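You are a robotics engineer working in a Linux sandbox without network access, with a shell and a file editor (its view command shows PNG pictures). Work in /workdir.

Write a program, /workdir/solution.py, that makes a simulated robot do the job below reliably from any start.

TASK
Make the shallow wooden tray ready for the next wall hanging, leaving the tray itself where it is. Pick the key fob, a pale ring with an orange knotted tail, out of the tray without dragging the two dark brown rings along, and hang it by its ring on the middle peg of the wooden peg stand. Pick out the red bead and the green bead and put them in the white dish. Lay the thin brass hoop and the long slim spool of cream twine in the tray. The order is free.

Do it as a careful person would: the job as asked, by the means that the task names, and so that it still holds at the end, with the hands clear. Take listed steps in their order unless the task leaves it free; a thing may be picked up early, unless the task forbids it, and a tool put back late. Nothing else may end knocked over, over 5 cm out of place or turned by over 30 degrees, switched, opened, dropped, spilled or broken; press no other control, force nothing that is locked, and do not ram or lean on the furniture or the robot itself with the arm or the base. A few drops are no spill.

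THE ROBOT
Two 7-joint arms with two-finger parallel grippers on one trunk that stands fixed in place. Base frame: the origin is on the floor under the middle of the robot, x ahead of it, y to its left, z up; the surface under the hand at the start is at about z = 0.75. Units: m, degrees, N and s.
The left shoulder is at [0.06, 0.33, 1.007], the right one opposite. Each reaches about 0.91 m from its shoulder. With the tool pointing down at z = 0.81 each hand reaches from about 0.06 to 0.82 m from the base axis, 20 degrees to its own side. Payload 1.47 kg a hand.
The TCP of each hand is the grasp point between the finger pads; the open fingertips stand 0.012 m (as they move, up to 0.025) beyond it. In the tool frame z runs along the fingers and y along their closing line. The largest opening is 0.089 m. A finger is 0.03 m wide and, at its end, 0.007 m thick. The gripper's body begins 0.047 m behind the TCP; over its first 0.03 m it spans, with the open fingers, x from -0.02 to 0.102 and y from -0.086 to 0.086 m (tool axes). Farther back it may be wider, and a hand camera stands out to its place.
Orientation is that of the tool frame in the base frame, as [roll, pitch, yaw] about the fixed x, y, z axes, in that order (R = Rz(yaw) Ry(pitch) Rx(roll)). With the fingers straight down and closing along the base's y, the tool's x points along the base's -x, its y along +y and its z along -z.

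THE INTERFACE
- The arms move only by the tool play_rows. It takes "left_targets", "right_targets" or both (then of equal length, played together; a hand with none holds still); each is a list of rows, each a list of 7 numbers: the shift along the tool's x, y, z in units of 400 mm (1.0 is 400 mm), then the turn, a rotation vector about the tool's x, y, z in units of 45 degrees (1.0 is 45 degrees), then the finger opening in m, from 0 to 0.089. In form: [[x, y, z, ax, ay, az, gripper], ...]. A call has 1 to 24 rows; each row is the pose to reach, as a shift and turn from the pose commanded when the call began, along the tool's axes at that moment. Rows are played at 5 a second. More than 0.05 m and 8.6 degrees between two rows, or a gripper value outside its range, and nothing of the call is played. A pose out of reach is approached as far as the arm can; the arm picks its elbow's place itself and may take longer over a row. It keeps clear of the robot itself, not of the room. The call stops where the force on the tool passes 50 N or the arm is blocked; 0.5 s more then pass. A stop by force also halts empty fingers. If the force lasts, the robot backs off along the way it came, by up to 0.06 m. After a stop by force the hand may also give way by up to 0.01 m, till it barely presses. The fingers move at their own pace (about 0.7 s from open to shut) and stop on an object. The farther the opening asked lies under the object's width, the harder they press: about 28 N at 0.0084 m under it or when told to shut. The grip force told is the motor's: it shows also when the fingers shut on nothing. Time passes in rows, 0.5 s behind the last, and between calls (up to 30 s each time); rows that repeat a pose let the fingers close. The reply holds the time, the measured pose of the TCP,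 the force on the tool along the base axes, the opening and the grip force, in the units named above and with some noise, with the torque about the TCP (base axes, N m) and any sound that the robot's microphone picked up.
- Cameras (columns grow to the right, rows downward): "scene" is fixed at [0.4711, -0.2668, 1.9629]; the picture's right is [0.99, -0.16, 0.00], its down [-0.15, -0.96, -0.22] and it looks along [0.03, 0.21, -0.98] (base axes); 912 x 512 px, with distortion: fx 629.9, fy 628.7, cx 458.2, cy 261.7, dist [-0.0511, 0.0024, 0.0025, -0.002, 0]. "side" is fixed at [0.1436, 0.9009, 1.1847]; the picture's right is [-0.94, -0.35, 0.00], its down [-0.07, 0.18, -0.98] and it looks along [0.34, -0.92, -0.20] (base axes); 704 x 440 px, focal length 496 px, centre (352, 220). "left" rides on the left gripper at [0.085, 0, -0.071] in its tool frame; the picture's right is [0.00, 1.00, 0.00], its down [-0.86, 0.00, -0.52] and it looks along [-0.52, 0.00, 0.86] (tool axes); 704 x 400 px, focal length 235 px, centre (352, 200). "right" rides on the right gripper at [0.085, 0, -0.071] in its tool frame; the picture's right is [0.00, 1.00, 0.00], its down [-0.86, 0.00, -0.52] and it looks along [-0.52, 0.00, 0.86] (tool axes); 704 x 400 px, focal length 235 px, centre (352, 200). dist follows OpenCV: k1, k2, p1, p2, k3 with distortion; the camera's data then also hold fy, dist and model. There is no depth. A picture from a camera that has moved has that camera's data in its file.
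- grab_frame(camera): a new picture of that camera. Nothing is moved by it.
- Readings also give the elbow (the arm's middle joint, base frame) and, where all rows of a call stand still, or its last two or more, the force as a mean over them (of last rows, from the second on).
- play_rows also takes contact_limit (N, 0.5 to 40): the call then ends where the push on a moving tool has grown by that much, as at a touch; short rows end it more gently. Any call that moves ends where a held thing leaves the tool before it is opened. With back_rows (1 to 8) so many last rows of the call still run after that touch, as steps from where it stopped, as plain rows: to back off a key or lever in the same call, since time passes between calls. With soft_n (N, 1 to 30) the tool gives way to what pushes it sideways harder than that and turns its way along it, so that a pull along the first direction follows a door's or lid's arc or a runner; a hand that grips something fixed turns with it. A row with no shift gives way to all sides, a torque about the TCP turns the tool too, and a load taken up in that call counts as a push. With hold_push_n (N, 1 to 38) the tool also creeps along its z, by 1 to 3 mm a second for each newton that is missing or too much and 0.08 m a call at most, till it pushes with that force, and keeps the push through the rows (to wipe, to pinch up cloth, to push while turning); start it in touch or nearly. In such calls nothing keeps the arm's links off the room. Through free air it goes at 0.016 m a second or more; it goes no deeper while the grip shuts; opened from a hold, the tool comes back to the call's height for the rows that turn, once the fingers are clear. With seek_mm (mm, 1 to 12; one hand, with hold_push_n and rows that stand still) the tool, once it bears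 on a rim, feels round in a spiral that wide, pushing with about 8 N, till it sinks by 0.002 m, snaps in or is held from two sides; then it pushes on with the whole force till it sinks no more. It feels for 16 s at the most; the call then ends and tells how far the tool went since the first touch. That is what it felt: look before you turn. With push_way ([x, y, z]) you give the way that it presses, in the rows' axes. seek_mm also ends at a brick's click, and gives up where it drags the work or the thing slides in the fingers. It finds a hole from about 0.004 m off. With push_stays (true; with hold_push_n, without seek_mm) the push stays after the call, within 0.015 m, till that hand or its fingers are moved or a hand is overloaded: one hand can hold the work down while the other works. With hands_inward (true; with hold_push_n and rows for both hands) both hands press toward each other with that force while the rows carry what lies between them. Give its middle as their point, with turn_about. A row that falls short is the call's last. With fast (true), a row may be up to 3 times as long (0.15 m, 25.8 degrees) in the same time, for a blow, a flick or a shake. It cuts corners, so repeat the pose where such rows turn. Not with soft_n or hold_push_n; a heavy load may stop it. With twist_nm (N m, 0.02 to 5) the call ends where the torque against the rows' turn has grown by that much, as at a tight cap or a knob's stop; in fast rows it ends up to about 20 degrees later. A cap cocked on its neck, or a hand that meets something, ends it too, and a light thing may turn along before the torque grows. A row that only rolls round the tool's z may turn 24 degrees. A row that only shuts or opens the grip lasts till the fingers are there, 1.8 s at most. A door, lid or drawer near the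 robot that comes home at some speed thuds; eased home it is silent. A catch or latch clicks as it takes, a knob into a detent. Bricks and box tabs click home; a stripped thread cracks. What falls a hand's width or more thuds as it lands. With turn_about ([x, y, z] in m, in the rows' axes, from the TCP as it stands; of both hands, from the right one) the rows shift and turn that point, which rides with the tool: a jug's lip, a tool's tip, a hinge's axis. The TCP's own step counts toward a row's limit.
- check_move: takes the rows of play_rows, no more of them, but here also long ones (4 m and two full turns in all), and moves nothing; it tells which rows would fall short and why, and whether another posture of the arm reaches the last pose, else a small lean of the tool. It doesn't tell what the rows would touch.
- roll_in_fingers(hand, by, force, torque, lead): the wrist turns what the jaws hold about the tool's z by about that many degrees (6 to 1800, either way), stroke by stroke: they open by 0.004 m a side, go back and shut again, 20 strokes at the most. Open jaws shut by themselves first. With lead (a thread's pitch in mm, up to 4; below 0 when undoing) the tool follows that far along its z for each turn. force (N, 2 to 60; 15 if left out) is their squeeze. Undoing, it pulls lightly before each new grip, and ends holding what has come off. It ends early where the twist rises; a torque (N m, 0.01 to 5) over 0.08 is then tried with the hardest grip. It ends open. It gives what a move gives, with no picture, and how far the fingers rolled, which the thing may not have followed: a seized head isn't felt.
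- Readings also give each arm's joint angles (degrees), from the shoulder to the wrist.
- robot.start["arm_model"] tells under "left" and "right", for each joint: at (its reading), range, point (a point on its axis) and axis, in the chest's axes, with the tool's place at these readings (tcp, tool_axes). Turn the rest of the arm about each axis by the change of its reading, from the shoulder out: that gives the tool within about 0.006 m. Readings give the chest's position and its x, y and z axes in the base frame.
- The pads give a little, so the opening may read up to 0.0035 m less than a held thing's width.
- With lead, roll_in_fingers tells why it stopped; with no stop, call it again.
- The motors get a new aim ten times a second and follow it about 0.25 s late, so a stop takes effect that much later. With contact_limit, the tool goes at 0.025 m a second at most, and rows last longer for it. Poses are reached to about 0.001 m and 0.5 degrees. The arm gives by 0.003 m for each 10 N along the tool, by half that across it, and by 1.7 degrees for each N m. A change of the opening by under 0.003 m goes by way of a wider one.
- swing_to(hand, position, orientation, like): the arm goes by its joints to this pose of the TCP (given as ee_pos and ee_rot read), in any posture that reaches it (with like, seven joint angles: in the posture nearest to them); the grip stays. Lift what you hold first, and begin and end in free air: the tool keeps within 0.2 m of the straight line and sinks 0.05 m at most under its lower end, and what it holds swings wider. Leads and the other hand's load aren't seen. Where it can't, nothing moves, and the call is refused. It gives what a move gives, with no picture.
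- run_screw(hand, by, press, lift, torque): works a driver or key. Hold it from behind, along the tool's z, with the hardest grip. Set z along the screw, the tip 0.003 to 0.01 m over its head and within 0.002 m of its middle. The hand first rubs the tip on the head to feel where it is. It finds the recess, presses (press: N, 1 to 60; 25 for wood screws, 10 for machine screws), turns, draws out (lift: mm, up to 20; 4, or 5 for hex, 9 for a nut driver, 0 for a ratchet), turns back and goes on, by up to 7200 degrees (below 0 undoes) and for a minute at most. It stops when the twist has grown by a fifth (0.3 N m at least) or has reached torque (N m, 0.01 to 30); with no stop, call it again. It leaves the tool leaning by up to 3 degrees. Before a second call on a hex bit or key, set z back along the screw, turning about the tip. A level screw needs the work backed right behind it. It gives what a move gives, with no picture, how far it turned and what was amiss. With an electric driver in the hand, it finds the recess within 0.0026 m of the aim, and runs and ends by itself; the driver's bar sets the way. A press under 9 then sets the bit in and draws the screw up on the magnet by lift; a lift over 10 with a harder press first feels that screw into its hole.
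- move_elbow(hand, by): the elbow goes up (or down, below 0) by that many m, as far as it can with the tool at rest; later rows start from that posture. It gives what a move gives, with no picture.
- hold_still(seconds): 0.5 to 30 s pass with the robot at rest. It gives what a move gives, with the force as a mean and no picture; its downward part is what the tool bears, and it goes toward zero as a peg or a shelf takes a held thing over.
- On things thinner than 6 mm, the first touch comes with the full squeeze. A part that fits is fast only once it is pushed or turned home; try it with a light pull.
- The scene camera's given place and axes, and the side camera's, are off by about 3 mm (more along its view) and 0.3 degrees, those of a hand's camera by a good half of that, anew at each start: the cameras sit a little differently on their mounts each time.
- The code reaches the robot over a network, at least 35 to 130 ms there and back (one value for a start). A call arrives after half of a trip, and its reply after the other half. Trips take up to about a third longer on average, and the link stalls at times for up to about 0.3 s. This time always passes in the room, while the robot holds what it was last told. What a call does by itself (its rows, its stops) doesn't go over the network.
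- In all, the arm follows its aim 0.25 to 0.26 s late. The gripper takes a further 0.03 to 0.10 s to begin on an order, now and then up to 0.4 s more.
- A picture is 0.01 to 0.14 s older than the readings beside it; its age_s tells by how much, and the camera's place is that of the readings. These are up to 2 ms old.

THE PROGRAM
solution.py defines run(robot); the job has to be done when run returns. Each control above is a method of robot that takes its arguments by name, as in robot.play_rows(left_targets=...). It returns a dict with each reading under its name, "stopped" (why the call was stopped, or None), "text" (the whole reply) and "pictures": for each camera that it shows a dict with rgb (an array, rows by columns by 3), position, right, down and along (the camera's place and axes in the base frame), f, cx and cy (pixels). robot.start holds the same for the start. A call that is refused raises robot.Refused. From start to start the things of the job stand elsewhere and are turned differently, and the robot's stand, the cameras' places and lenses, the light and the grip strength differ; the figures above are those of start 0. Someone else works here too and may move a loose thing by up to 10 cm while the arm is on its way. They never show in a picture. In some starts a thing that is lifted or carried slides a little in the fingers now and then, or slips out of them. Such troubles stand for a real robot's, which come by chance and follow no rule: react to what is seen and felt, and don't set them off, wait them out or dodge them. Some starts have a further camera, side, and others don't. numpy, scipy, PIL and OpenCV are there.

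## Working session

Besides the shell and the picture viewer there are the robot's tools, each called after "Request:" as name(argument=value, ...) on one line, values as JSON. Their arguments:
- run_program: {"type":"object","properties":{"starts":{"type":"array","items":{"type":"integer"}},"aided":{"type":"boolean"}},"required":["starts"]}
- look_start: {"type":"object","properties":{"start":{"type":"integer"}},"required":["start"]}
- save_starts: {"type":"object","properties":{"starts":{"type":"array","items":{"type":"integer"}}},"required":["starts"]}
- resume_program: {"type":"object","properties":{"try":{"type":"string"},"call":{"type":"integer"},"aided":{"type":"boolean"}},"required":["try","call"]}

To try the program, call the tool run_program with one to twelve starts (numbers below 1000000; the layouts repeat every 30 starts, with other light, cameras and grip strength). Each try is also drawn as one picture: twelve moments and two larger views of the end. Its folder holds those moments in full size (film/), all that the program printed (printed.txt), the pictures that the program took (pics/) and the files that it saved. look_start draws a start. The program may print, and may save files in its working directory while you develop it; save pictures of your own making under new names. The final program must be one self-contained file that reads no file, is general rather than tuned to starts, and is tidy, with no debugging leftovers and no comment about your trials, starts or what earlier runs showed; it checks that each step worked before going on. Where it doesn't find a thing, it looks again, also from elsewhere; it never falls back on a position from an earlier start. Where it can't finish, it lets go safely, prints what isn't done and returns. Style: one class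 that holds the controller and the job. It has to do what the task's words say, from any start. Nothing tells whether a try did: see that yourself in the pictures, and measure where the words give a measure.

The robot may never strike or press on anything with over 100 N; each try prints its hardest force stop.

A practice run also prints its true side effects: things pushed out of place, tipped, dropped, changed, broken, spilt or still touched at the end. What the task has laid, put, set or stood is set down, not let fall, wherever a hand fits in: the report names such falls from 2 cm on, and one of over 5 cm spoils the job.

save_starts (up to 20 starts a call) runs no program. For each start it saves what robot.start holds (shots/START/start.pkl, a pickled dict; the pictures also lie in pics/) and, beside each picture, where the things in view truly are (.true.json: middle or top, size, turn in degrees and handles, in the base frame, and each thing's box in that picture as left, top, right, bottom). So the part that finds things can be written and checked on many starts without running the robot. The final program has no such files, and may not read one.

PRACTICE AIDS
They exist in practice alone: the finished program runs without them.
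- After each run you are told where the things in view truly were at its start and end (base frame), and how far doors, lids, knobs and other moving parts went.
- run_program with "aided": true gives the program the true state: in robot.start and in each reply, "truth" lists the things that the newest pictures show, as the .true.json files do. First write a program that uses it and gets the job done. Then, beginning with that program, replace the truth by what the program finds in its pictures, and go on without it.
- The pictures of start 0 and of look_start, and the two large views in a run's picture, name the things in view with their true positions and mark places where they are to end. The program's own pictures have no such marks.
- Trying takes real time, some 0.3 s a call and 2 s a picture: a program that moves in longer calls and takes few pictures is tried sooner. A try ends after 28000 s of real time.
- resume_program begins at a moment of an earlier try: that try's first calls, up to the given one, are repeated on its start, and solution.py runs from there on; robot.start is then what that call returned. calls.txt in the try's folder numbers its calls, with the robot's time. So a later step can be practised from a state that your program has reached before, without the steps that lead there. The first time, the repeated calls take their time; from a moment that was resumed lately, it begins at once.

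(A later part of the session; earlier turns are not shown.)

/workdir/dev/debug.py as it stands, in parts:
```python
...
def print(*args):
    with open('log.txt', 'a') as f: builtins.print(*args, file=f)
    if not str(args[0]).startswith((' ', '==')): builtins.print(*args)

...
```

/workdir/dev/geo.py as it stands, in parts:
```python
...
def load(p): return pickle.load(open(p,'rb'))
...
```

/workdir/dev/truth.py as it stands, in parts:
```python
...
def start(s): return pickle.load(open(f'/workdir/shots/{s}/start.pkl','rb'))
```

```bash
cd /workdir/runs; for s in 184 308 339 401; do echo "-- $s"; awk '/== hoop/{c++} c==1' 030_start$s/log.txt | awk '/== spool/{exit} {print}' | grep -v "find tray\|rings\|  pic\|find dish\|find fob\|bead" | sed 's/e=\[[^]]*\] //; s/j=\[[^]]*\]//' | cut -c1-150 | head -60 | awk '/do not hold/{n++} {print} n>=2{exit}' | grep -B14 -A1 "do not hold"; done
```

```text
-- 184
  t=181.5 r n=5 [0.398, -0.332, 0.775, 9.075, -0.012] w=0.02 F=[-0.7, -1.6, 2.6]    
  t=182.7 r n=3 [0.408, -0.33, 0.777, 18.924, -0.1] w=0.02 F=[1.1, 0.5, -1.0]    
  t=183.8 r n=2 [0.407, -0.329, 0.782, 18.912, -0.1] w=0.02 F=[-0.4, 0.3, -0.2]  {'contact_limit': 2}  
  t=185.3 r n=7 [0.408, -0.33, 0.775, 18.8, -0.1] w=0.02 F=[0.4, -0.9, 0.8]  {'contact_limit': 2} stopped in row 5 (right hand): the force on the tool
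  t=186.5 r n=3 [0.408, -0.33, 0.774, 18.8, -0.05] w=0.02 F=[1.6, 1.0, 2.2]    
  t=188.5 r n=5 [0.407, -0.33, 0.775, 18.8, -0.025] w=0.0053 F=[-0.1, -0.7, 3.0]    
  t=190.3 r n=5 [0.407, -0.33, 0.775, 18.8, -0.013] w=0.0199 F=[-0.1, -2.3, 4.0]    
  t=191.7 r n=4 [0.388, -0.332, 0.778, -1.026, -0.05] w=0.0199 F=[0.9, -0.1, 0.4]    
  t=192.7 r n=2 [0.388, -0.332, 0.783, -0.963, -0.075] w=0.0199 F=[-0.2, 0.8, -0.5]  {'contact_limit': 2}  
  t=194.4 r n=7 [0.388, -0.332, 0.775, -0.9, -0.1] w=0.0199 F=[0.2, 0.5, 0.7]  {'contact_limit': 2} stopped in row 5 (right hand): the force on the to
  t=195.6 r n=3 [0.388, -0.332, 0.774, -0.9, -0.05] w=0.0199 F=[-1.1, -0.1, 2.5]    
  t=197.6 r n=5 [0.388, -0.332, 0.775, -0.9, 0.025] w=0.008 F=[1.3, -0.1, 2.0]    
  t=199.3 r n=4 [0.387, -0.333, 0.818, -1.226, -0.05] w=0.008 F=[0.6, -0.1, -0.8]    
  t=201.7 r n=14 [0.354, -0.107, 0.82, -1.0, 0.1] w=0.0 F=[0.3, 1.2, 0.1]   stopped in row 9 (right hand): the held thing left the tool; the commanded
hoop: the fingers do not hold it.
  t=203.3 r n=5 [0.355, -0.109, 0.82, -1.15, 0.1] w=0.0119 F=[0.1, 0.4, 0.0]    
-- 308
  t=175.3 r n=5 [0.312, -0.475, 0.775, -10.6, 0.012] w=0.0195 F=[0.2, 0.4, 3.7]    
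  t=176.7 r n=3 [0.322, -0.477, 0.778, -0.866, -0.05] w=0.0201 F=[-0.1, 0.3, -0.6]    
  t=177.7 r n=2 [0.322, -0.476, 0.783, -0.883, -0.025] w=0.0201 F=[0.2, 0.7, -0.5]  {'contact_limit': 2}  
  t=179.3 r n=7 [0.322, -0.477, 0.775, -0.9, -0.1] w=0.0201 F=[-0.6, 1.3, 1.3]  {'contact_limit': 2} stopped in row 5 (right hand): the force on the t
  t=180.5 r n=3 [0.323, -0.477, 0.775, -0.9, -0.05] w=0.0201 F=[-2.9, 0.9, 6.0]    
  t=182.4 r n=5 [0.322, -0.477, 0.775, -0.9, -0.025] w=0.0055 F=[-0.2, 0.0, 2.6]    
  t=184.2 r n=5 [0.323, -0.477, 0.775, -0.9, -0.013] w=0.0195 F=[0.9, -0.4, 4.3]    
  t=185.6 r n=4 [0.302, -0.473, 0.777, -20.866, 0.05] w=0.02 F=[0.0, -0.6, 0.2]    
  t=186.6 r n=2 [0.301, -0.473, 0.782, -20.883, 0.075] w=0.02 F=[-0.1, 0.3, 0.3]  {'contact_limit': 2}  
  t=188.2 r n=7 [0.302, -0.473, 0.775, -20.9, 0.1] w=0.02 F=[0.5, 0.2, -0.5]  {'contact_limit': 2} stopped in row 5 (right hand): the force on the too
  t=189.4 r n=3 [0.302, -0.473, 0.774, -20.85, 0.1] w=0.0198 F=[0.5, -1.4, 2.4]    
  t=191.4 r n=5 [0.301, -0.473, 0.775, -20.825, 0.05] w=0.0081 F=[-1.3, 0.0, 4.2]    
  t=192.7 r n=4 [0.302, -0.473, 0.817, -20.816, 0.0] w=0.0081 F=[-0.8, -0.3, 0.5]    
  t=194.7 r n=16 [0.318, -0.324, 0.816, -20.802, 0.2] w=0.0001 F=[-0.4, -0.2, -0.3]   stopped in row 6 (right hand): the held thing left the tool; the
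hoop: the fingers do not hold it.
  t=196.2 r n=5 [0.319, -0.325, 0.816, -20.851, 0.0] w=0.0121 F=[0.5, 0.1, -0.2]    
--
  t=211.3 r n=5 [0.338, -0.352, 0.775, 2.3, 0.1] w=0.0201 F=[0.7, -1.6, 3.0]    
  t=212.4 r n=3 [0.347, -0.35, 0.777, 12.054, -0.1] w=0.0201 F=[0.8, -0.6, 0.1]    
  t=213.4 r n=2 [0.347, -0.35, 0.783, 11.977, -0.15] w=0.0201 F=[-0.3, 0.8, 0.1]  {'contact_limit': 2}  
  t=215.0 r n=7 [0.347, -0.351, 0.775, 11.9, -0.2] w=0.0201 F=[-1.0, -0.3, 1.6]  {'contact_limit': 2} stopped in row 5 (right hand): the force on the 
  t=216.2 r n=3 [0.347, -0.351, 0.774, 11.9, -0.2] w=0.0201 F=[-1.5, -0.2, 3.8]    
  t=218.1 r n=5 [0.347, -0.351, 0.775, 11.9, -0.1] w=0.007 F=[0.6, 0.1, 1.1]    
  t=219.9 r n=5 [0.348, -0.351, 0.775, 11.9, -0.05] w=0.0194 F=[-0.3, -0.5, 3.9]    
  t=221.3 r n=4 [0.326, -0.351, 0.777, -7.596, 0.0] w=0.0201 F=[0.3, 0.6, -0.4]    
  t=222.2 r n=2 [0.326, -0.35, 0.783, -7.498, 0.0] w=0.0201 F=[0.4, 0.2, 0.3]  {'contact_limit': 2}  
  t=223.8 r n=7 [0.327, -0.35, 0.775, -7.4, 0.0] w=0.0201 F=[0.3, 0.1, 0.2]  {'contact_limit': 2} stopped in row 5 (right hand): the force on the tool
  t=225.0 r n=3 [0.327, -0.35, 0.774, -7.4, -0.0] w=0.0201 F=[-0.2, 0.2, 2.8]    
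  t=227.0 r n=5 [0.327, -0.35, 0.775, -7.55, 0.0] w=0.0079 F=[0.1, 0.0, 3.0]    
  t=228.4 r n=4 [0.327, -0.351, 0.818, -7.746, -0.0] w=0.0079 F=[0.5, -0.3, 0.5]    
  t=231.0 r n=13 [0.356, -0.102, 0.818, -7.5, 0.1] w=0.0001 F=[-0.9, 0.2, 0.2]   stopped in row 9 (right hand): the held thing left the tool; the comm
hoop: the fingers do not hold it.
-- 339
== hoop
    find hoop in left half 0.6: 0.359-0.244j a=0 s=0.56 | 0.244-0.235j a=2 s=0.07 0.2s
    find hoop in right half 0.6: 0.357-0.246j a=1 s=0.63 | 0.302+0.512j a=2 s=0.09 0.2s
The arm keeps its posture: it found no way there; nothing moved
  t=163.2 swing [0.592, -0.228, 1.076, 0.0, 90.068]  
  t=169.4 r n=14 [0.304, -0.262, 0.865, 15.878, 8.562] w=0.0887 F=[-0.6, 0.0, 0.1]    
    find hoop in 16 half 0.12: 0.360-0.243j a=2 s=0.93 | 0.245-0.244j a=1 s=0.13 0.1s
  t=171.4 r n=5 [0.371, -0.3, 0.829, 12.179, 0.1] w=0.0196 F=[1.0, 0.4, 0.0]    
    find hoop in 17 half 0.02: 0.360-0.243j a=-0 s=0.94 0.0s
  t=172.8 r n=2 [0.372, -0.301, 0.829, 12.179, 0.1] w=0.0196 F=[-0.5, 0.3, 0.3]    
  t=175.4 r n=10 [0.373, -0.301, 0.783, 12.189, 0.05] w=0.0196 F=[0.0, -0.8, 1.0]  {'contact_limit': 2}  
  t=177.2 r n=7 [0.375, -0.302, 0.775, 12.1, 0.0] w=0.0196 F=[-0.1, 0.0, 0.0]  {'contact_limit': 2} stopped in row 6 (right hand): the force on the to
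  t=178.4 r n=3 [0.375, -0.302, 0.775, 12.1, 0.05] w=0.0196 F=[-1.0, -0.7, 6.5]    
  t=180.3 r n=5 [0.375, -0.302, 0.776, 12.1, 0.125] w=0.0001 F=[-2.2, -1.5, 11.0]    
hoop: the fingers do not hold it.
  t=183.0 r n=5 [0.375, -0.301, 0.777, 12.15, 0.112] w=0.0118 F=[0.8, 0.1, -0.6]    
-- 401
    find hoop in 17 half 0.02: 0.336-0.252j a=-1 s=0.91 0.0s
  t=168.3 r n=2 [0.347, -0.31, 0.828, 11.237, -0.05] w=0.0205 F=[-0.9, -0.4, -0.5]    
  t=170.7 r n=9 [0.347, -0.31, 0.783, 11.219, -0.075] w=0.0205 F=[0.2, -0.6, 0.1]  {'contact_limit': 2}  
  t=172.4 r n=7 [0.347, -0.31, 0.775, 11.2, -0.1] w=0.0205 F=[-0.1, -0.8, 0.0]  {'contact_limit': 2} stopped in row 5 (right hand): the force on the t
  t=173.6 r n=3 [0.347, -0.31, 0.775, 11.2, -0.1] w=0.0205 F=[-3.1, 0.2, 5.2]    
  t=175.8 r n=5 [0.347, -0.31, 0.775, 11.2, -0.1] w=0.0048 F=[-0.7, -0.1, 5.2]    
  t=178.0 r n=5 [0.347, -0.31, 0.775, 11.2, -0.05] w=0.0193 F=[0.9, -1.9, 1.2]    
  t=179.2 r n=3 [0.357, -0.307, 0.777, 21.187, -0.05] w=0.0198 F=[-0.5, 0.6, 0.4]    
  t=180.2 r n=2 [0.356, -0.307, 0.783, 21.144, -0.075] w=0.0198 F=[0.3, -0.2, -0.2]  {'contact_limit': 2}  
  t=181.8 r n=7 [0.356, -0.306, 0.775, 21.1, -0.1] w=0.0198 F=[-0.2, 0.1, 0.8]  {'contact_limit': 2} stopped in row 5 (right hand): the force on the t
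  t=183.0 r n=3 [0.356, -0.306, 0.774, 21.1, -0.1] w=0.0198 F=[-0.6, 0.5, 2.1]    
  t=185.0 r n=5 [0.357, -0.306, 0.775, 21.1, -0.05] w=0.0073 F=[0.8, -1.3, 2.6]    
  t=186.4 r n=4 [0.357, -0.308, 0.818, 21.487, 0.05] w=0.0073 F=[-0.5, -0.2, 0.0]    
  t=188.7 r n=10 [0.392, -0.08, 0.819, 22.0, 0.1] w=0.0001 F=[-0.6, 1.5, 0.2]   stopped in row 8 (right hand): the held thing left the tool; the comma
hoop: the fingers do not hold it.
  t=190.6 r n=5 [0.392, -0.083, 0.819, 21.8, 0.05] w=0.012 F=[-0.3, 0.5, 0.4]    
```

```bash
cd /workdir/dev; cat > t_droop.py <<'E'
import glob,pickle,numpy as np
for f in sorted(glob.glob('../runs/02[4-9]_start*/v*.pkl')):
    d=pickle.load(open(f,'rb'))
    if d['held'] and d['held']['name']=='hoop' and d['truth']:
        t=[t for t in d['truth'] if t['name']=='brass hoop']
        if t: print(f[8:], d['width'], np.round(d['tool'][0],3), t[0]['centre'], t[0]['tilt'], t[0]['foot_top_z'])
E
python3 t_droop.py; grep -h "left the tool" ../runs/0[23]*/log.txt | cut -c1-60 | wc -l; grep -B1 "left the tool" ../runs/0[23]*/log.txt | sed 's/e=\[[^]]*\] //; s/j=\[[^]]*\]//; s/F=\[[^]]*\]//' | cut -c9-150
```

```text
024_start1/v031.pkl 0.0072 [0.349 0.06  0.817] [0.355, 0.003, 0.794] 0 [0.792, 0.797]
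024_start1/v032.pkl 0.0072 [0.352 0.014 0.818] [0.357, -0.043, 0.795] 0 [0.792, 0.798]
024_start10/v029.pkl 0.0077 [0.382 0.182 0.818] [0.422, 0.141, 0.802] 7 [0.791, 0.813]
024_start3/v031.pkl 0.0076 [ 0.502 -0.009  0.817] [0.47, 0.038, 0.794] 0 [0.791, 0.797]
024_start3/v032.pkl 0.0076 [ 0.501 -0.009  0.818] [0.47, 0.038, 0.795] 0 [0.791, 0.798]
024_start3/v033.pkl 0.0076 [ 0.503 -0.011  0.864] [0.471, 0.036, 0.841] 0 [0.838, 0.844]
024_start3/v034.pkl 0.0076 [0.462 0.019 0.99 ] [0.431, 0.067, 0.967] 0 [0.964, 0.97]
024_start5/v029.pkl 0.0077 [0.286 0.171 0.82 ] [0.299, 0.116, 0.797] 1 [0.793, 0.8]
024_start5/v030.pkl 0.0077 [0.287 0.172 0.818] [0.299, 0.117, 0.795] 0 [0.791, 0.798]
024_start5/v031.pkl 0.0077 [0.287 0.173 0.865] [0.299, 0.117, 0.841] 1 [0.837, 0.844]
024_start5/v034.pkl 0.0076 [ 0.316 -0.027  0.818] [0.315, -0.082, 0.809] 14 [0.791, 0.827]
025_start13/v041.pkl 0.0081 [0.304 0.017 0.816] [0.31, 0.074, 0.793] 0 [0.79, 0.796]
025_start14/v035.pkl 0.0079 [0.432 0.008 0.817] [0.431, 0.064, 0.794] 0 [0.791, 0.797]
025_start15/v033.pkl 0.0079 [0.386 0.106 0.818] [0.429, 0.069, 0.795] 0 [0.792, 0.798]
025_start17/v088.pkl 0.0075 [0.472 0.024 0.819] [0.461, 0.08, 0.796] 0 [0.793, 0.799]
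025_start18/v036.pkl 0.0082 [0.257 0.011 0.817] [0.267, -0.045, 0.794] 0 [0.791, 0.797]
025_start21/v031.pkl 0.0079 [0.375 0.104 0.819] [0.374, 0.048, 0.796] 0 [0.792, 0.799]
026_start0/v032.pkl 0.0081 [0.347 0.047 0.818] [0.355, 0.103, 0.795] 0 [0.792, 0.798]
026_start1/v042.pkl 0.0079 [0.335 0.002 0.816] [0.335, -0.055, 0.793] 0 [0.79, 0.797]
026_start17/v031.pkl 0.0076 [0.448 0.017 0.817] [0.435, 0.072, 0.794] 0 [0.791, 0.797]
026_start2/v031.pkl 0.0079 [0.333 0.107 0.816] [0.342, 0.051, 0.793] 0 [0.79, 0.796]
027_start1/v030.pkl 0.0073 [0.362 0.006 0.816] [0.354, -0.05, 0.793] 0 [0.79, 0.796]
027_start2/v029.pkl 0.0079 [0.332 0.108 0.816] [0.342, 0.052, 0.793] 0 [0.79, 0.796]
027_start5/v029.pkl 0.0075 [ 0.273 -0.047  0.819] [0.31, -0.09, 0.796] 0 [0.793, 0.799]
027_start8/v034.pkl 0.0077 [0.357 0.018 0.816] [0.376, 0.072, 0.793] 0 [0.789, 0.796]
028_start11/v029.pkl 0.0079 [0.327 0.056 0.816] [0.376, 0.028, 0.8] 7 [0.786, 0.814]
028_start13/v039.pkl 0.008 [0.268 0.02  0.818] [0.271, 0.076, 0.79] 8 [0.777, 0.803]
028_start17/v029.pkl 0.0077 [0.385 0.106 0.818] [0.429, 0.07, 0.802] 7 [0.791, 0.814]
028_start22/v030.pkl 0.0073 [0.434 0.069 0.818] [0.386, 0.041, 0.806] 11 [0.786, 0.826]
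028_start22/v031.pkl 0.0073 [0.435 0.07  0.817] [0.387, 0.041, 0.806] 12 [0.786, 0.827]
028_start22/v032.pkl 0.0073 [0.434 0.069 0.865] [0.386, 0.041, 0.853] 12 [0.833, 0.873]
028_start4/v040.pkl 0.0075 [0.363 0.068 0.818] [0.333, 0.116, 0.794] 0 [0.791, 0.798]
028_start9/v031.pkl 0.0081 [0.379 0.    0.817] [0.399, 0.051, 0.813] 19 [0.783, 0.844]
029_start4/v024.pkl 0.0079 [0.361 0.067 0.817] [0.332, 0.115, 0.793] 0 [0.79, 0.797]
19
023_start26/log.txt-  t=190.1 r n=5 [0.299, -0.252, 0.775, 20.525, -0.025] w=0.008     
023_start26/log.txt:  t=191.3 r n=4 [0.298, -0.253, 0.794, 20.7, -0.1] w=0.0001    stopped in row 4 (right hand): the held thing left the tool

023_start512345/log.txt-  t=186.6 r n=4 [0.326, -0.212, 0.818, 22.733, -0.0] w=0.0077     
023_start512345/log.txt:  t=188.3 r n=8 [0.311, -0.134, 0.818, 22.8, 0.1] w=0.0    stopped in row 4 (right hand): the held thing left the tool

024_start10/log.txt-STALE tray hoop 21+75j
024_start10/log.txt:  t=243.5 r n=13 [0.436, 0.027, 0.817, 21.499, -0.3] w=0.0    stopped in row 9 (right hand): the held thing left the tool;

024_start5/log.txt-    find tray in 31 half 0.12: e=(-1.4,-1.1) a=90/-91 s=0.70 | e=(39.1,38.7) a=0/-91 s=0.40 1.3s
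024_start5/log.txt:  t=228.7 r n=9 [0.287, 0.173, 0.865, 12.3, -0.1] w=0.0    stopped in row 1 (right hand): the held thing left the tool; the

025_start15/log.txt-  t=287.3 r n=4 [0.401, -0.366, 0.818, 9.257, -0.05] w=0.0076     
025_start15/log.txt:  t=288.7 r n=13 [0.407, -0.31, 0.818, 9.901, -0.2] w=0.0001    stopped in row 3 (right hand): the held thing left the too

025_start15/log.txt-  t=312.8 r n=4 [0.412, -0.333, 0.818, 20.9, -0.0] w=0.0084     
025_start15/log.txt:  t=315.7 r n=12 [0.447, 0.001, 0.817, 21.001, -0.3] w=0.0    stopped in row 11 (right hand): the held thing left the tool

025_start17/log.txt-  t=668.8 r n=5 [0.419, -0.355, 0.775, -10.45, -0.1] w=0.0082     
025_start17/log.txt:  t=670.0 r n=4 [0.418, -0.355, 0.794, -10.4, -0.0] w=0.0001    stopped in row 4 (right hand): the held thing left the too

026_start0/log.txt-  t=398.6 r n=1 [0.351, 0.054, 0.818, -7.539, -0.05] w=0.0081     
026_start0/log.txt:  t=400.3 r n=7 [0.351, 0.056, 0.8, -7.5, -0.1] w=0.0   {'contact_limit': 2} stopped in row 6 (right hand): the held thing 

026_start1/log.txt-  t=166.9 r n=2 [0.429, -0.101, 0.802, 91.092, 0.0] w=0.0441     
026_start1/log.txt:  t=168.9 r n=5 [0.429, -0.101, 0.802, 91.1, -0.0] w=0.0001    stopped in row 5 (right hand): the held thing left the tool;

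026_start1/log.txt-  t=501.2 r n=5 [0.428, -0.27, 0.775, -9.3, -0.1] w=0.0074     
026_start1/log.txt:  t=502.3 r n=4 [0.427, -0.27, 0.789, -9.7, 0.3] w=0.0    stopped in row 3 (right hand): the held thing left the tool; the 

028_start11/log.txt-  t=165.8 r n=2 [0.426, -0.077, 0.802, -64.0, -0.1] w=0.0337     
028_start11/log.txt:  t=167.4 r n=5 [0.426, -0.075, 0.804, -63.9, 0.0] w=0.0    stopped in row 5 (right hand): the held thing left the tool; t

028_start13/log.txt-  t=91.0 r n=5 [0.383, -0.05, 0.804, 49.899, 0.15] w=0.0     
028_start13/log.txt:  t=92.3 r n=4 [0.382, -0.051, 0.811, 49.999, 0.2] w=0.0    stopped in row 3 (right hand): the held thing left the tool; t

028_start22/log.txt-  t=230.4 r n=5 [0.366, -0.365, 0.775, -8.95, 0.025] w=0.0078     
028_start22/log.txt:  t=232.2 r n=4 [0.366, -0.366, 0.817, -9.5, 0.0] w=0.0    stopped in row 4 (right hand): the held thing left the tool; th

028_start4/log.txt-  t=351.2 r n=5 [0.408, -0.233, 0.775, 31.0, 0.225] w=0.0077     
028_start4/log.txt:  t=352.5 r n=4 [0.408, -0.233, 0.797, 30.899, 0.5] w=0.0    stopped in row 4 (right hand): the held thing left the tool; t

028_start9/log.txt-  t=174.2 r n=2 [0.465, -0.035, 0.803, -65.6, -0.05] w=0.0338     
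028_start9/log.txt:  t=175.8 r n=5 [0.465, -0.035, 0.804, -65.599, -0.2] w=0.0003    stopped in row 3 (right hand): the held thing left the to

030_start184/log.txt-  t=199.3 r n=4 [0.387, -0.333, 0.818, -1.226, -0.05] w=0.008     
030_start184/log.txt:  t=201.7 r n=14 [0.354, -0.107, 0.82, -1.0, 0.1] w=0.0    stopped in row 9 (right hand): the held thing left the tool; t

030_start308/log.txt-  t=192.7 r n=4 [0.302, -0.473, 0.817, -20.816, 0.0] w=0.0081     
030_start308/log.txt:  t=194.7 r n=16 [0.318, -0.324, 0.816, -20.802, 0.2] w=0.0001    stopped in row 6 (right hand): the held thing left the 

030_start308/log.txt-  t=228.4 r n=4 [0.327, -0.351, 0.818, -7.746, -0.0] w=0.0079     
030_start308/log.txt:  t=231.0 r n=13 [0.356, -0.102, 0.818, -7.5, 0.1] w=0.0001    stopped in row 9 (right hand): the held thing left the too

030_start401/log.txt-  t=186.4 r n=4 [0.357, -0.308, 0.818, 21.487, 0.05] w=0.0073     
030_start401/log.txt:  t=188.7 r n=10 [0.392, -0.08, 0.819, 22.0, 0.1] w=0.0001    stopped in row 8 (right hand): the held thing left the tool
```

```bash
cd /workdir/runs; for d in 023_* 030_*; do echo "$d slips=$(grep -c 'left the tool' $d/log.txt) $(grep -h 'held ring\|held spool' $d/log.txt | sed 's/\[\]//; s/held//' | tr -s ' ' | tr '\n' ' ')"; done; grep -B12 "keeps its posture" 030_start339/log.txt | cut -c1-170 | grep "t="
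```

```text
023_start1000 slips=0  ring [47. 0.3 26.1]   ring [46.9 -0.1 28.6]   spool 0.0  
023_start20011 slips=0  ring [48.7 -0. 7.8]   ring [48.1 -0.9 19.1]   spool 0.0  
023_start25 slips=0  ring [48. 0.4 16.2]   ring [48.4 0.1 17.1]   spool 1.0  
023_start26 slips=1  ring [43.1 0.2 25.8]   ring [42.9 0.2 26.8]   spool 0.5  
023_start27 slips=0  ring [48.6 1.3 9.2]   ring [50. 0.5 19.3]   spool -2.5  
023_start28 slips=0  ring [47.2 1.9 12. ]   ring [47.4 1. 24.1]   spool 1.0  
023_start29 slips=0  ring [46.8 0.5 23.5]   ring [42.6 0.7 24.4]   spool 0.0  
023_start300123 slips=0  ring [48.2 1.8 19.4]   ring [49.4 1.4 18.4]   spool 0.5  
023_start512345 slips=1  ring [46.9 1.6 12.4]   ring [43.3 0.4 25.6]   spool 2.5  
023_start777777 slips=0  ring [47.2 0.5 21. ]   ring [48.1 0.4 22.2]   spool 0.0  
030_start122 slips=0  ring [47.8 0.6 11.2]   ring [47.5 0. 18.5]   spool 1.0  
030_start153 slips=0  ring [50. -0.1 4.8]   ring [49.3 -0.2 21.3]   spool -1.5  
030_start184 slips=1  ring [47.9 0.1 24. ]   ring [48.4 0.2 23.9]   spool 0.5  
030_start215 slips=0  ring [45.1 0.9 14.3]   ring [44.2 0.5 23.5]   spool 5.0  
030_start246 slips=0  ring [42.6 1.8 23.9]   ring [44.6 1.6 23.4]   spool 0.0  
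030_start277 slips=0  ring [50.1 -0. 4.9]   ring [50.1 -0.5 20.7]   spool -1.5  
030_start308 slips=2  ring [49.2 0.4 7.5]   ring [50.4 -0.2 22.3]   spool -3.5  
030_start339 slips=0  ring [48.7 -0.2 9.1]   ring [49.5 -2.2 22.2]   spool 1.0  
030_start370 slips=0  ring [49.3 0.7 6.9]   ring [50.6 -0.3 21.9]   spool 1.0  
030_start401 slips=1  ring [48.3 0.2 19.7]   ring [49.2 0.3 21.8]   spool 1.0  
030_start60 slips=0  ring [48.3 0.6 10.2]   ring [48.3 -0.7 24.3]   spool 1.0  
030_start91 slips=0  ring [47.3 -0.1 10.4]   ring [47.2 -0.7 19.9]   spool -0.5  
  t=150.1 r n=3 [0.694, -0.231, 1.087, 0.015, 89.953] e=[0.5, 0.1, -0.3] w=0.0081 F=[1.2, -0.5, 0.2] j=[-114, -36, 117, 129, 9, -53, 27]   
  t=154.6 r n=19 [0.762, -0.231, 1.087, 0.015, 89.954] e=[0.2, 0.1, -1.1] w=0.0081 F=[0.8, -0.2, -0.7] j=[-126, -44, 122, 113, 7, -47, 32] {'contact_limit': 2}  
  t=157.4 r n=14 [0.761, -0.23, 1.07, 0.0, 90.085] e=[-1.1, 0.9, 10.7] w=0.0081 F=[-0.4, 0.4, 0.5] j=[-126, -47, 123, 113, 8, -49, 33] {'contact_limit': 2} stopped in row
  t=159.3 r n=5 [0.762, -0.23, 1.07, 0.0, 90.085] e=[1.2, -0.2, 0.6] w=0.04 F=[0.5, 0.4, 0.8] j=[-126, -47, 123, 113, 8, -49, 33]   
  t=161.9 r n=10 [0.59, -0.23, 1.075, 0.015, 90.081] e=[0.1, 0.8, -0.8] w=0.04 F=[0.2, 0.0, 0.3] j=[-94, -25, 108, 150, 16, -63, 17]   
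  t=163.2 r n=3 [0.592, -0.228, 1.077, 0.015, 90.034] e=[-0.7, 0.2, -0.8] w=0.0887 F=[0.2, -0.1, -0.2] j=[-94, -25, 108, 149, 17, -62, 16]   
```

```bash
cd /workdir/runs; grep "t=" 030_start339/log.txt | grep " r n\|swing" | sed 's/F=\[[^]]*\]//' | cut -c1-135 | awk 'NR>28' | head -62; python3 - <<'E'
import pickle
s=pickle.load(open('/workdir/shots/30/start.pkl','rb'))
print(s['arm_model']['right']['range'])
E
grep -c "keeps its posture" 0[23]*/log.txt | grep -v ":0"
```

```text
  t=110.9 r n=7 [0.639, -0.119, 0.782, 35.0, 0.2] e=[2.0, -0.1, 6.5] w=0.024  j=[11, 41, 11, 90, -9, 49, -9] {'contact_limit': 2} stopp
  t=112.8 r n=5 [0.638, -0.119, 0.783, 35.25, 0.2] e=[-1.1, 0.0, 0.1] w=0.0317  j=[11, 41, 11, 91, -9, 49, -10]   
  t=114.4 r n=5 [0.636, -0.118, 0.828, 35.088, 0.05] e=[-0.6, 0.0, 0.7] w=0.0317  j=[11, 37, 12, 90, -8, 54, -10]   
  t=116.3 r n=6 [0.571, -0.141, 0.865, 20.367, 24.9] e=[0.4, -0.2, -0.4] w=0.089  j=[10, 11, 10, 133, -7, 12, 5]   
  t=118.8 r n=8 [0.386, -0.041, 0.866, 41.654, 24.95] e=[0.9, -1.7, 1.6] w=0.089  j=[22, -8, 22, 155, 14, 8, -11]   
  t=126.4 r n=20 [0.444, 0.063, 0.828, -88.721, 0.1] e=[-0.7, 1.2, 0.2] w=0.0336  j=[18, 28, 30, 108, -19, 49, 147]   
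  t=128.3 r n=2 [0.445, 0.061, 0.828, -88.705, 0.1] e=[-1.3, -0.2, -0.0] w=0.0336  j=[18, 28, 30, 108, -18, 49, 147]   
  t=130.7 r n=9 [0.444, 0.062, 0.787, -88.652, 0.15] e=[-1.2, 1.4, -0.9] w=0.0336  j=[20, 32, 28, 109, -21, 44, 148] {'contact_limit': 
  t=132.3 r n=7 [0.444, 0.061, 0.781, -88.6, 0.2] e=[-0.5, -0.3, 9.4] w=0.0336  j=[21, 33, 27, 109, -22, 43, 148] {'contact_limit': 2} 
  t=134.3 r n=5 [0.444, 0.062, 0.781, -88.85, 0.15] e=[0.0, 0.2, 0.4] w=0.0081  j=[21, 33, 27, 109, -21, 43, 149]   
  t=135.8 r n=4 [0.446, 0.061, 0.828, -88.855, -0.05] e=[-0.3, -0.5, -0.5] w=0.0081  j=[19, 28, 29, 108, -17, 49, 146]   
  t=139.2 r n=14 [0.557, -0.279, 0.828, -0.903, 0.05] e=[1.3, -2.0, 0.7] w=0.0081  j=[-32, 21, 39, 120, -18, 45, 20]   
  t=142.7 r n=14 [0.585, -0.279, 1.089, -0.953, 89.966] e=[0.4, 0.1, -0.3] w=0.0081  j=[-95, -16, 102, 152, 9, -64, 12]   
  t=147.5 r n=7 [0.674, -0.226, 1.089, -0.49, 89.962] e=[0.2, 0.6, 0.5] w=0.0081  j=[-109, -34, 115, 133, 12, -54, 24]   
  t=150.1 r n=3 [0.694, -0.231, 1.087, 0.015, 89.953] e=[0.5, 0.1, -0.3] w=0.0081  j=[-114, -36, 117, 129, 9, -53, 27]   
  t=154.6 r n=19 [0.762, -0.231, 1.087, 0.015, 89.954] e=[0.2, 0.1, -1.1] w=0.0081  j=[-126, -44, 122, 113, 7, -47, 32] {'contact_limit
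  t=157.4 r n=14 [0.761, -0.23, 1.07, 0.0, 90.085] e=[-1.1, 0.9, 10.7] w=0.0081  j=[-126, -47, 123, 113, 8, -49, 33] {'contact_limit': 
  t=159.3 r n=5 [0.762, -0.23, 1.07, 0.0, 90.085] e=[1.2, -0.2, 0.6] w=0.04  j=[-126, -47, 123, 113, 8, -49, 33]   
  t=161.9 r n=10 [0.59, -0.23, 1.075, 0.015, 90.081] e=[0.1, 0.8, -0.8] w=0.04  j=[-94, -25, 108, 150, 16, -63, 17]   
  t=163.2 r n=3 [0.592, -0.228, 1.077, 0.015, 90.034] e=[-0.7, 0.2, -0.8] w=0.0887  j=[-94, -25, 108, 149, 17, -62, 16]   
  t=163.2 swing [0.592, -0.228, 1.076, 0.0, 90.068] j=[-94, -25, 108, 149, 17, -62, 16] 
  t=169.4 r n=14 [0.304, -0.262, 0.865, 15.878, 8.562] e=[-2.1, -3.1, -0.6] w=0.0887  j=[26, -48, -14, 174, -15, 45, 10]   
  t=171.4 r n=5 [0.371, -0.3, 0.829, 12.179, 0.1] e=[-1.6, 1.0, 1.5] w=0.0196  j=[27, -18, -24, 159, -11, 38, 2]   
  t=172.8 r n=2 [0.372, -0.301, 0.829, 12.179, 0.1] e=[0.6, 0.3, 0.2] w=0.0196  j=[27, -17, -24, 159, -11, 37, 1]   
  t=175.4 r n=10 [0.373, -0.301, 0.783, 12.189, 0.05] e=[1.1, -0.7, 0.9] w=0.0196  j=[29, -7, -25, 160, -7, 26, -2] {'contact_limit': 2
  t=177.2 r n=7 [0.375, -0.302, 0.775, 12.1, 0.0] e=[1.9, -0.4, 8.4] w=0.0196  j=[30, -5, -26, 160, -5, 24, -3] {'contact_limit': 2} st
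  t=178.4 r n=3 [0.375, -0.302, 0.775, 12.1, 0.05] e=[-0.7, -0.1, 1.3] w=0.0196  j=[30, -5, -26, 160, -5, 24, -3]   
  t=180.3 r n=5 [0.375, -0.302, 0.776, 12.1, 0.125] e=[0.5, 0.4, 2.9] w=0.0001  j=[30, -6, -26, 160, -6, 24, -3]   
  t=183.0 r n=5 [0.375, -0.301, 0.777, 12.15, 0.112] e=[-0.0, 0.2, 1.9] w=0.0118  j=[30, -6, -26, 160, -6, 25, -3]   
  t=184.8 r n=6 [0.374, -0.301, 0.826, 12.175, 0.106] e=[-0.9, 0.4, -3.3] w=0.0118  j=[27, -16, -23, 159, -11, 36, 1]   
  t=186.5 r n=5 [0.308, -0.259, 0.865, 15.805, 9.714] e=[-1.2, 0.2, -0.3] w=0.0885  j=[26, -47, -13, 174, -14, 43, 10]   
  t=188.6 r n=5 [0.374, -0.302, 0.828, 11.221, -0.1] e=[1.0, -1.4, 0.1] w=0.0203  j=[26, -16, -22, 158, -10, 38, 1]   
  t=189.9 r n=2 [0.374, -0.302, 0.828, 11.221, -0.1] e=[0.2, -0.3, 0.3] w=0.0203  j=[26, -16, -22, 158, -10, 38, 2]   
  t=192.5 r n=10 [0.374, -0.302, 0.782, 11.261, -0.2] e=[0.2, 0.9, -2.7] w=0.0203  j=[28, -6, -24, 160, -6, 26, -2] {'contact_limit': 2
  t=194.0 r n=6 [0.373, -0.301, 0.775, 11.3, -0.2] e=[-0.4, 0.7, 8.4] w=0.0203  j=[28, -5, -24, 160, -5, 24, -2] {'contact_limit': 2} s
  t=195.2 r n=3 [0.373, -0.301, 0.775, 11.25, -0.1] e=[0.4, 0.7, 1.4] w=0.0203  j=[28, -5, -24, 160, -4, 24, -3]   
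  t=196.9 r n=5 [0.373, -0.301, 0.775, 11.225, -0.05] e=[0.2, -0.0, 0.2] w=0.0044  j=[28, -5, -24, 160, -4, 24, -3]   
  t=198.5 r n=5 [0.374, -0.301, 0.775, 11.263, -0.125] e=[0.4, -0.0, 0.6] w=0.0201  j=[28, -5, -24, 160, -5, 24, -2]   
  t=199.8 r n=3 [0.384, -0.3, 0.778, 21.171, -0.1] e=[0.4, -0.6, -0.8] w=0.0201  j=[29, -4, -24, 158, -4, 25, -13]   
  t=200.8 r n=2 [0.384, -0.3, 0.783, 21.135, -0.15] e=[0.7, -0.4, 0.1] w=0.0201  j=[28, -5, -24, 158, -5, 26, -12] {'contact_limit': 2}
  t=202.6 r n=7 [0.383, -0.3, 0.775, 21.1, -0.2] e=[-0.9, 0.0, 8.3] w=0.0201  j=[29, -3, -24, 159, -3, 25, -13] {'contact_limit': 2} st
  t=203.8 r n=3 [0.383, -0.3, 0.774, 21.1, -0.15] e=[0.2, 0.0, 1.4] w=0.0201  j=[29, -3, -24, 159, -3, 24, -13]   
  t=206.1 r n=5 [0.383, -0.299, 0.775, 21.1, -0.075] e=[0.3, 1.1, 0.4] w=0.0077  j=[29, -3, -24, 159, -3, 24, -14]   
  t=207.5 r n=4 [0.383, -0.3, 0.817, 21.071, -0.05] e=[-0.0, -1.6, -1.7] w=0.0077  j=[27, -12, -23, 157, -8, 34, -10]   
  t=210.6 r n=11 [0.438, 0.006, 0.819, 21.086, 0.25] e=[-1.9, 0.3, 1.6] w=0.0077  j=[45, 18, -3, 120, 1, 41, 20]   
  t=213.0 r n=1 [0.441, 0.006, 0.819, 21.093, -0.1] e=[0.3, -0.2, 1.5] w=0.0077  j=[44, 19, -3, 119, 1, 43, 19]   
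  t=215.1 r n=7 [0.442, 0.005, 0.787, 21.047, -0.15] e=[1.6, -0.8, -1.5] w=0.0077  j=[46, 23, -5, 119, 3, 38, 18] {'contact_limit': 2} 
  t=216.7 r n=7 [0.443, 0.005, 0.781, 21.1, 0.0] e=[0.8, -0.5, 8.9] w=0.0077  j=[46, 24, -5, 120, 4, 37, 18] {'contact_limit': 2} stopp
  t=218.3 r n=5 [0.442, 0.005, 0.781, 21.1, 0.0] e=[-1.1, 0.0, 0.2] w=0.0152  j=[46, 23, -5, 120, 4, 37, 18]   
  t=220.0 r n=5 [0.441, 0.006, 0.828, 21.093, -0.1] e=[-0.4, 0.6, -0.7] w=0.0152  j=[46, 18, -5, 118, 2, 44, 19]   
  t=222.0 r n=7 [0.367, 0.001, 0.865, 47.072, 25.0] e=[-0.0, -1.0, -0.2] w=0.0886  j=[50, -5, -3, 152, -2, 8, 2]   
  t=227.4 r n=15 [0.381, -0.438, 1.1, -0.113, 15.05] e=[1.8, 3.7, -0.3] w=0.0886  j=[15, -44, -24, 133, -16, 74, -2]   
  t=242.8 r n=7 [0.401, -0.25, 1.101, 0.125, 30.05] e=[2.4, 0.1, 1.6] w=0.0886  j=[19, -48, -1, 145, -12, 55, 23]   
  t=245.1 r n=7 [0.38, -0.441, 1.101, 0.013, 14.85] e=[-0.3, -1.3, 1.3] w=0.0886  j=[15, -44, -25, 132, -16, 75, -3]   
  t=283.8 r n=15 [0.368, -0.012, 0.865, 45.851, 25.05] e=[0.8, -1.4, 0.7] w=0.0886  j=[48, -6, -3, 154, -1, 8, 0]   
  t=287.3 r n=3 [0.37, -0.01, 0.866, 45.855, 25.05] e=[0.0, 0.0, 1.1] w=0.0886  j=[48, -6, -3, 153, -1, 8, 1]   
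  t=290.7 r n=3 [0.367, 0.001, 0.865, 47.357, 25.0] e=[-0.6, 0.3, 0.8] w=0.0886  j=[50, -5, -2, 152, 0, 8, -1]   
  t=296.8 r n=13 [0.596, -0.225, 1.078, -0.49, 90.014] e=[3.0, 0.0, 1.4] w=0.0886  j=[-8, 12, 32, 145, 25, -70, -17]   
  t=302.7 swing [0.38, -0.441, 1.1, 0.252, 15.2] j=[-8, -40, -10, 133, -2, 72, -17] 
  t=306.0 r n=13 [0.57, -0.14, 0.864, 20.319, 24.9] e=[0.8, -0.0, -1.2] w=0.0886  j=[9, 11, 10, 133, -8, 12, 6]   
  t=307.8 r n=4 [0.518, -0.176, 0.864, 18.595, 24.95] e=[0.7, -1.3, -1.7] w=0.0886  j=[6, 1, 12, 146, -1, 8, 1]   
  t=311.1 r n=12 [0.38, -0.44, 1.101, -0.087, 15.0] e=[0.8, 1.0, 1.9] w=0.0886  j=[-9, -39, -9, 132, -2, 72, -16]   
[[-175.0, 175.0], [-116.0, 118.0], [-175.0, 175.0], [-3.0, 181.0], [-175.0, 175.0], [-95.0, 178.0], [-175.0, 175.0]]
030_start339/log.txt:1
```

```bash
cd /workdir/dev; wc -l exp*.py; grep -n -i "hoop" exp*.py | head -20; for f in exp2.py exp3.py exp4.py; do echo "--- $f"; head -50 $f | cut -c1-160; done; ls ../runs | sed 's/_start.*//' | uniq -c | tr '\n' ' '
```

```text
  42 exp1.py
  40 exp2.py
  41 exp3.py
  53 exp4.py
 176 total
exp1.py:14:        t = [t for t in p['truth'] if t['name'] == 'brass hoop'][0]
exp2.py:9:        t = [t for t in p['truth'] if t['name'] == 'brass hoop'][0]
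exp3.py:9:        t = [t for t in p['truth'] if t['name'] == 'brass hoop'][0]
exp4.py:9:        t = [t for t in p['truth'] if t['name'] == 'brass hoop'][0]
--- exp2.py


def run(robot):
    J = Debug(robot)
    h = J.hand = 'right'
    J.play = lambda *a, **k: TrayJob.play(J, *a, **k)
    def show():
        p = J.robot.grab_frame(camera='right')
        t = [t for t in p['truth'] if t['name'] == 'brass hoop'][0]
        print('    ', t['centre'], t['yaw'], t.get('tilt'), J.reading['right_grip_force'], J.width(h))
        return complex(*t['centre'][:2])
    J.move(h, REST[h], OVERHEAD, 0, 15)
    J.move(h, 0.4 - 0.3j, 0.9, 0, 0)
    for heading, press, slide, shut in [(0, 5, 0, 0), (8, 5, 0, 0)]:
        c = show()
        g = c - (0.059j + slide) * unit(heading)
        J.opening[h] = 0.02
        J.move(h, g, 0.82, heading, 0)
        J.move(h, g, 0.795, heading, 0, step=0.012)
        J.lower(h, 0.767)
        J.move(h, still=4, hold_push_n=press)
        J.opening[h] = shut
        J.move(h, still=5)
        print('grip', heading, press, slide, shut, J.pose(h)[0], J.width(h), J.reading['right_grip_force'], J.reading['right_force'])
        n = 0
        try:
            J.move(h, z=0.79, step=0.006)
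            print('   lifted', J.width(h), J.reading['right_grip_force'])
            for n in range(3):
                ys = np.r_[np.linspace(J.stance(h)[1], -0.3, 9)[1:], np.linspace(-0.3, -0.45, 7)[1:], np.linspace(-0.45, -0.3, 7)[1:]]
                J.play(h, [(np.array([np.interp(k, (0, 7), (J.stance(h)[0], 0.42)), y, 0.79]), attitude(heading, 0)) for k, y in enumerate(ys)])
                print('   leg', J.width(h))
            show()
            J.lower(h, 0.767)
            J.set_opening(h, 0.015)
            J.move(h, z=0.82, step=0.012)
            print('   HELD')
        except RuntimeError as e:
            print('   SLIP in leg', n, J.pose(h)[0], str(e)[:60])
            J.move(h, z=0.82, step=0.012)
--- exp3.py


def run(robot):
    J = Debug(robot)
    h = J.hand = 'right'
    J.play = lambda *a, **k: TrayJob.play(J, *a, **k)
    def show(tag=''):
        p = J.look('right')
        t = [t for t in p['truth'] if t['name'] == 'brass hoop'][0]
        print('    ', tag, J.reading['t'], J.pose(h)[0], t['centre'], t['yaw'], t.get('tilt'), J.reading['right_grip_force'], J.width(h))
        return complex(*t['centre'][:2])
    J.note_truth = lambda *a: 0
    J.move(h, REST[h], OVERHEAD, 0, 15)
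    J.move(h, 0.4 - 0.3j, 0.9, 0, 0)
    for heading, press, slide, shut in [(0, 5, 0, 0)]:
        c = show()
        g = c - (0.059j + slide) * unit(heading)
        J.opening[h] = 0.02
        J.move(h, g, 0.82, heading, 0)
        J.move(h, g, 0.795, heading, 0, step=0.012)
        J.lower(h, 0.767)
        J.move(h, still=4, hold_push_n=press)
        J.opening[h] = shut
        J.move(h, still=5)
        show('gripped')
        n = 0
        try:
            J.move(h, z=0.79, step=0.006)
            show('lifted')
            J.robot.hold_still(seconds=20)
            show('rested')
            for n in range(14):
                J.move(h, 0.42 - (0.3j if n % 2 else 0.45j), step=0.028, still=2)
                show(f'leg {n}')
            J.lower(h, 0.767)
            J.set_opening(h, 0.015)
            J.move(h, z=0.82, step=0.012)
            print('   HELD')
        except RuntimeError as e:
            print('   SLIP in leg', n, J.pose(h)[0], str(e)[:60])
            J.move(h, z=0.82, step=0.012)
--- exp4.py


def run(robot):
    J = Debug(robot)
    h = J.hand = 'right'
    J.play = lambda *a, **k: TrayJob.play(J, *a, **k)
    def show(say=False):
        p = J.robot.grab_frame(camera='right')
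        t = [t for t in p['truth'] if t['name'] == 'brass hoop'][0]
        return complex(*t['centre'][:2]), t['yaw']
    def lean():
        R = J.pose(h)[1]
        return np.round(np.degrees(R[2, :2]), 2).tolist()
    J.move(h, REST[h], OVERHEAD, 0, 15)
    J.move(h, 0.4 - 0.3j, 0.9, 0, 0)
    for k in range(14):
        heading = (k * 23) % 60 - 30
        level = k % 2
        c, yaw = show()
        g = c - 0.059j * unit(heading)
        zc = TABLE + 0.025
        J.opening[h] = 0.02
        J.move(h, g, 0.81, heading, 0)
        J.move(h, g, zc + 0.005, step=0.012)
        t0 = None
        try:
            z0 = J.lower(h, zc - 0.008)
            J.move(h, z=z0 - 0.0015, tilt=0, still=2)
            l0 = lean()
            if level:
                for _ in range(2):
                    p, R = J.pose(h)
                    want = attitude(heading, 0)
                    d = Rotation.from_matrix(R.T @ want).as_rotvec(degrees=True) / 45
                    J.reading = robot.play_rows(right_targets=[[0, 0, 0, d[0], d[1], 0, 0.02]] * 2)
            l1, F, M = lean(), J.reading['right_force'], J.pose(h)[1].T @ J.reading['right_moment']
            J.reading = robot.play_rows(right_targets=[[0, 0, 0, 0, 0, 0, 0]] * 5)
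            J.opening[h] = 0
            print('ph', round((yaw - heading) % 45), 'level', level, l0, l1, lean(), 'F', F[2], J.reading['right_force'][2], 'M', np.round(M[:2], 2), 'w', J.wid
            if J.reading['stopped']: raise RuntimeError(J.reading['stopped'])
            t0 = J.reading['t']
            J.move(h, z=zc + 0.015, step=0.008)
            here = complex(*J.stance(h)[:2])
            for n in range(2):
                J.play(h, [(xyz(here + 0.02j * math.sin(k * math.pi / 11), zc + 0.015), attitude(heading, 0)) for k in range(1, 23)])
            J.move(h, z=zc + 0.002)
            J.set_opening(h, 0.02)
            print('   HELD', round(J.reading['t'] - t0, 1))
        except RuntimeError as e:
            print('   SLIP after', t0 and round(J.reading['t'] - t0, 1), str(e)[30:70])
      1 003       1 004       1 005       1 006       1 007       1 008       1 009       1 010       4 011       2 012       3 013       2 014       2 015       3 016       2 017       4 018       6 019       1 020       6 021       6 022      10 023       4 024       6 025       4 026       4 027       6 028       1 029      12 030 
```

```bash
cd /workdir; grep -n "for heading" dev/exp1.py; for d in runs/00[6-9]_* runs/01[0-4]_*; do if grep -q "HELD\|SLIP" $d/printed.txt 2>/dev/null; then echo "== $d"; grep "^grip\|HELD\|SLIP\|^ph" $d/printed.txt | sed 's/ F .* w / w /' | cut -c1-110 | paste - - | cut -c1-170 | head -14; fi; done 2>/dev/null | head -90
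```

```text
18:    for heading, press, slide, shut, keep in TRIALS:
== runs/009_start0
grip 0 5 0 [ 0.4364 -0.3564  0.775 ] 0.0071 27.7 [0.4, -0.4, 3.0]	   SLIP in leg 2 [ 0.4409 -0.2756  0.7999] stopped in row 6 (right hand): the held thing left the tool;
grip 0 5 0 [ 0.4429 -0.3022  0.7749] 0.0051 26.1 [0.3, 0.2, 4.8]	   SLIP in leg 0 [ 0.4416 -0.3032  0.7924] stopped in row 4 (right hand): the held thing left the tool;
grip 8 5 0 [ 0.4516 -0.3024  0.7748] 0.0067 27.6 [-0.2, 0.5, 4.9]	   SLIP in leg 1 [ 0.4386 -0.4015  0.7974] stopped in row 7 (right hand): the held thing left the tool;
grip 16 5 0 [ 0.4419 -0.395   0.7749] 0.0053 26.6 [-0.1, 0.1, 2.5]	   SLIP in leg 0 [ 0.4408 -0.2397  0.798 ] stopped in row 7 (right hand): the held thing left the tool;
grip 0 12 0 [ 0.4252 -0.2446  0.7746] 0.0043 25.7 [0.1, -0.6, 6.0]	   SLIP in leg 6 [ 0.4403 -0.2396  0.7977] stopped in row 7 (right hand): the held thing left the tool;
grip 8 12 0 [ 0.45   -0.2417  0.7748] 0.0071 28.2 [-1.6, -0.8, 8.6]	   SLIP in leg 1 [ 0.4403 -0.3485  0.7974] stopped in row 6 (right hand): the held thing left the tool
grip 0 5 0.004 [ 0.4257 -0.325   0.7751] 0.008 27.8 [1.0, 0.1, 3.0]	   SLIP in leg 4 [ 0.4398 -0.2458  0.7978] stopped in row 7 (right hand): the held thing left the tool
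== runs/010_start0
grip 0 5 0 0.004 0 [ 0.4365 -0.3556  0.775 ] 0.0073 9.4 [1.4, 0.0, 3.0]	   SLIP in leg 2 [ 0.4389 -0.3445  0.7899] stopped in row 12 (right hand): the held thing left the
grip 8 5 0 0.004 0 [ 0.4485 -0.3196  0.7748] 0.0053 3.9 [-1.1, -0.2, 2.2]	   SLIP in leg 1 [ 0.4394 -0.2294  0.7904] stopped in row 7 (right hand): the held thing left th
grip 0 5 0 0.002 0 [ 0.4336 -0.2416  0.7755] 0.0067 26.3 [0.7, 0.2, -0.8]	   SLIP in leg 0 [ 0.4341 -0.242   0.7869] stopped in row 4 (right hand): the held thing left th
== runs/011_start1
grip 0 5 0 0 [ 0.4202 -0.3872  0.7753] 0.0071 28.1 [-0.7, -0.2, 5.1]	   SLIP in leg 0 [ 0.4182 -0.3872  0.7848] stopped in row 4 (right hand): the held thing left the too
grip 8 5 0 0 [ 0.427  -0.3892  0.7748] 0.0041 26.7 [-0.7, 0.4, 4.6]	   SLIP in leg 0 [ 0.4261 -0.3893  0.7897] stopped in row 4 (right hand): the held thing left the tool
== runs/011_start2
grip 0 5 0 0 [ 0.3304 -0.3977  0.775 ] 0.0071 27.6 [0.3, 0.4, 2.4]	   SLIP in leg 1 [ 0.4208 -0.4457  0.7896] stopped in row 16 (right hand): the held thing left the tool
grip 8 5 0 0 [ 0.4259 -0.429   0.7749] 0.0077 27.5 [0.5, 0.1, 2.7]	   SLIP in leg 2 [ 0.4214 -0.2991  0.79  ] stopped in row 20 (right hand): the held thing left the tool
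== runs/011_start3
grip 0 5 0 0 [ 0.3853 -0.3229  0.7752] 0.007 27.9 [-0.4, -0.5, 2.2]	   HELD
grip 8 5 0 0 [ 0.4291 -0.3017  0.7748] 0.0039 26.0 [-1.1, -1.0, 4.5]	   SLIP in leg 0 [ 0.4196 -0.3221  0.7893] stopped in row 11 (right hand): the held thing left the to
== runs/011_start4
grip 0 5 0 0 [ 0.3903 -0.3334  0.775 ] 0.0081 28.2 [-0.6, -2.9, 3.9]	   SLIP in leg 1 [ 0.4212 -0.4433  0.7908] stopped in row 16 (right hand): the held thing left the to
grip 8 5 0 0 [ 0.4249 -0.4262  0.7751] 0.0078 28.1 [1.5, -0.6, 3.5]	   HELD
== runs/012_start2
   SLIP in leg 0 [ 0.3293 -0.3976  0.7861] stopped in row 4 (right hand): the held thing left the tool;	
== runs/012_start4
   SLIP in leg 9 [ 0.4207 -0.3343  0.7894] stopped in row 6 (right hand): the held thing left the tool;	
== runs/013_start1
   SLIP in leg -2 stopped in row 2 (right hand): the force on the tool passed 	
== runs/013_start2
press 15 shut 0 tilt 0 z 0.775 14.9 0.7753 14.1 w 0.0041 26.1    SLIP in leg -1 stopped in row 4 (right hand):	   SLIP in leg -2 stopped in row 2 (right hand): the force 
== runs/013_start3
press 15 shut 0 tilt 0 z 0.7751 13.8 0.775 14.7 w 0.008 28.2    HELD	press 25 shut 0 tilt 0 z 0.7751 24.5 0.7749 21.9 w 0.0076 17.8    HELD
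   SLIP in leg -2 stopped in row 1 (right hand): the force on the tool passed 	
== runs/014_start1
sink 0.001 shut 0 tilt 10 z 0.0003 -0.3 6.8 8.5 w 0.0001 22.3    SLIP in leg -1 stopped in row 3 (right hand):	sink 0.001 shut 0 tilt 25 z 0.0001 0.0 2.8 2.9 w 0.004 25.6
sink 0.001 shut 0 tilt 40 z 0.0002 0.5 3.9 2.7 w 0.0037 25.5    SLIP in leg 1 stopped in row 20 (right hand): 	sink 0.001 shut 0 tilt 55 z 0.0003 1.7 1.6 3.4 w 0.0044 26.
sink 0.001 shut 0 tilt 10 z 0.0003 0.2 2.3 7.0 w 0.0001 22.1    SLIP in leg -1 stopped in row 4 (right hand): 	sink 0.001 shut 0 tilt 25 z 0.0002 1.0 4.4 6.4 w 0.0039 25.
sink 0.001 shut 0 tilt 40 z 0.0001 0.3 3.2 2.8 w 0.0041 25.7    SLIP in leg 1 stopped in row 20 (right hand): 	sink 0.001 shut 0 tilt 55 z 0.0002 0.5 1.6 3.0 w 0.004 14.3
== runs/014_start2
sink 0.001 shut 0 tilt 10 z 0.0003 1.4 2.3 3.4 w 0.0037 25.3    SLIP in leg 0 stopped in row 9 (right hand): t	sink 0.001 shut 0 tilt 25 z 0.0003 0.3 6.7 2.6 w 0.0041 25.
sink 0.001 shut 0 tilt 40 z 0.0001 0.2 3.6 2.5 w 0.004 24.8    SLIP in leg 1 stopped in row 17 (right hand): t	sink 0.001 shut 0 tilt 55 z 0.0002 0.2 3.0 2.2 w 0.0042 26.
sink 0.001 shut 0 tilt 10 z 0.0004 1.2 3.0 9.3 w 0.0 22.0    SLIP in leg -1 stopped in row 4 (right hand): the	sink 0.001 shut 0 tilt 25 z 0.0003 0.7 3.7 3.0 w 0.004 25.5
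sink 0.001 shut 0 tilt 40 z 0.0002 0.9 2.6 1.8 w 0.004 25.8    SLIP in leg 0 stopped in row 13 (right hand): t	sink 0.001 shut 0 tilt 55 z 0.0003 1.3 3.5 1.9 w 0.0041 25.
```

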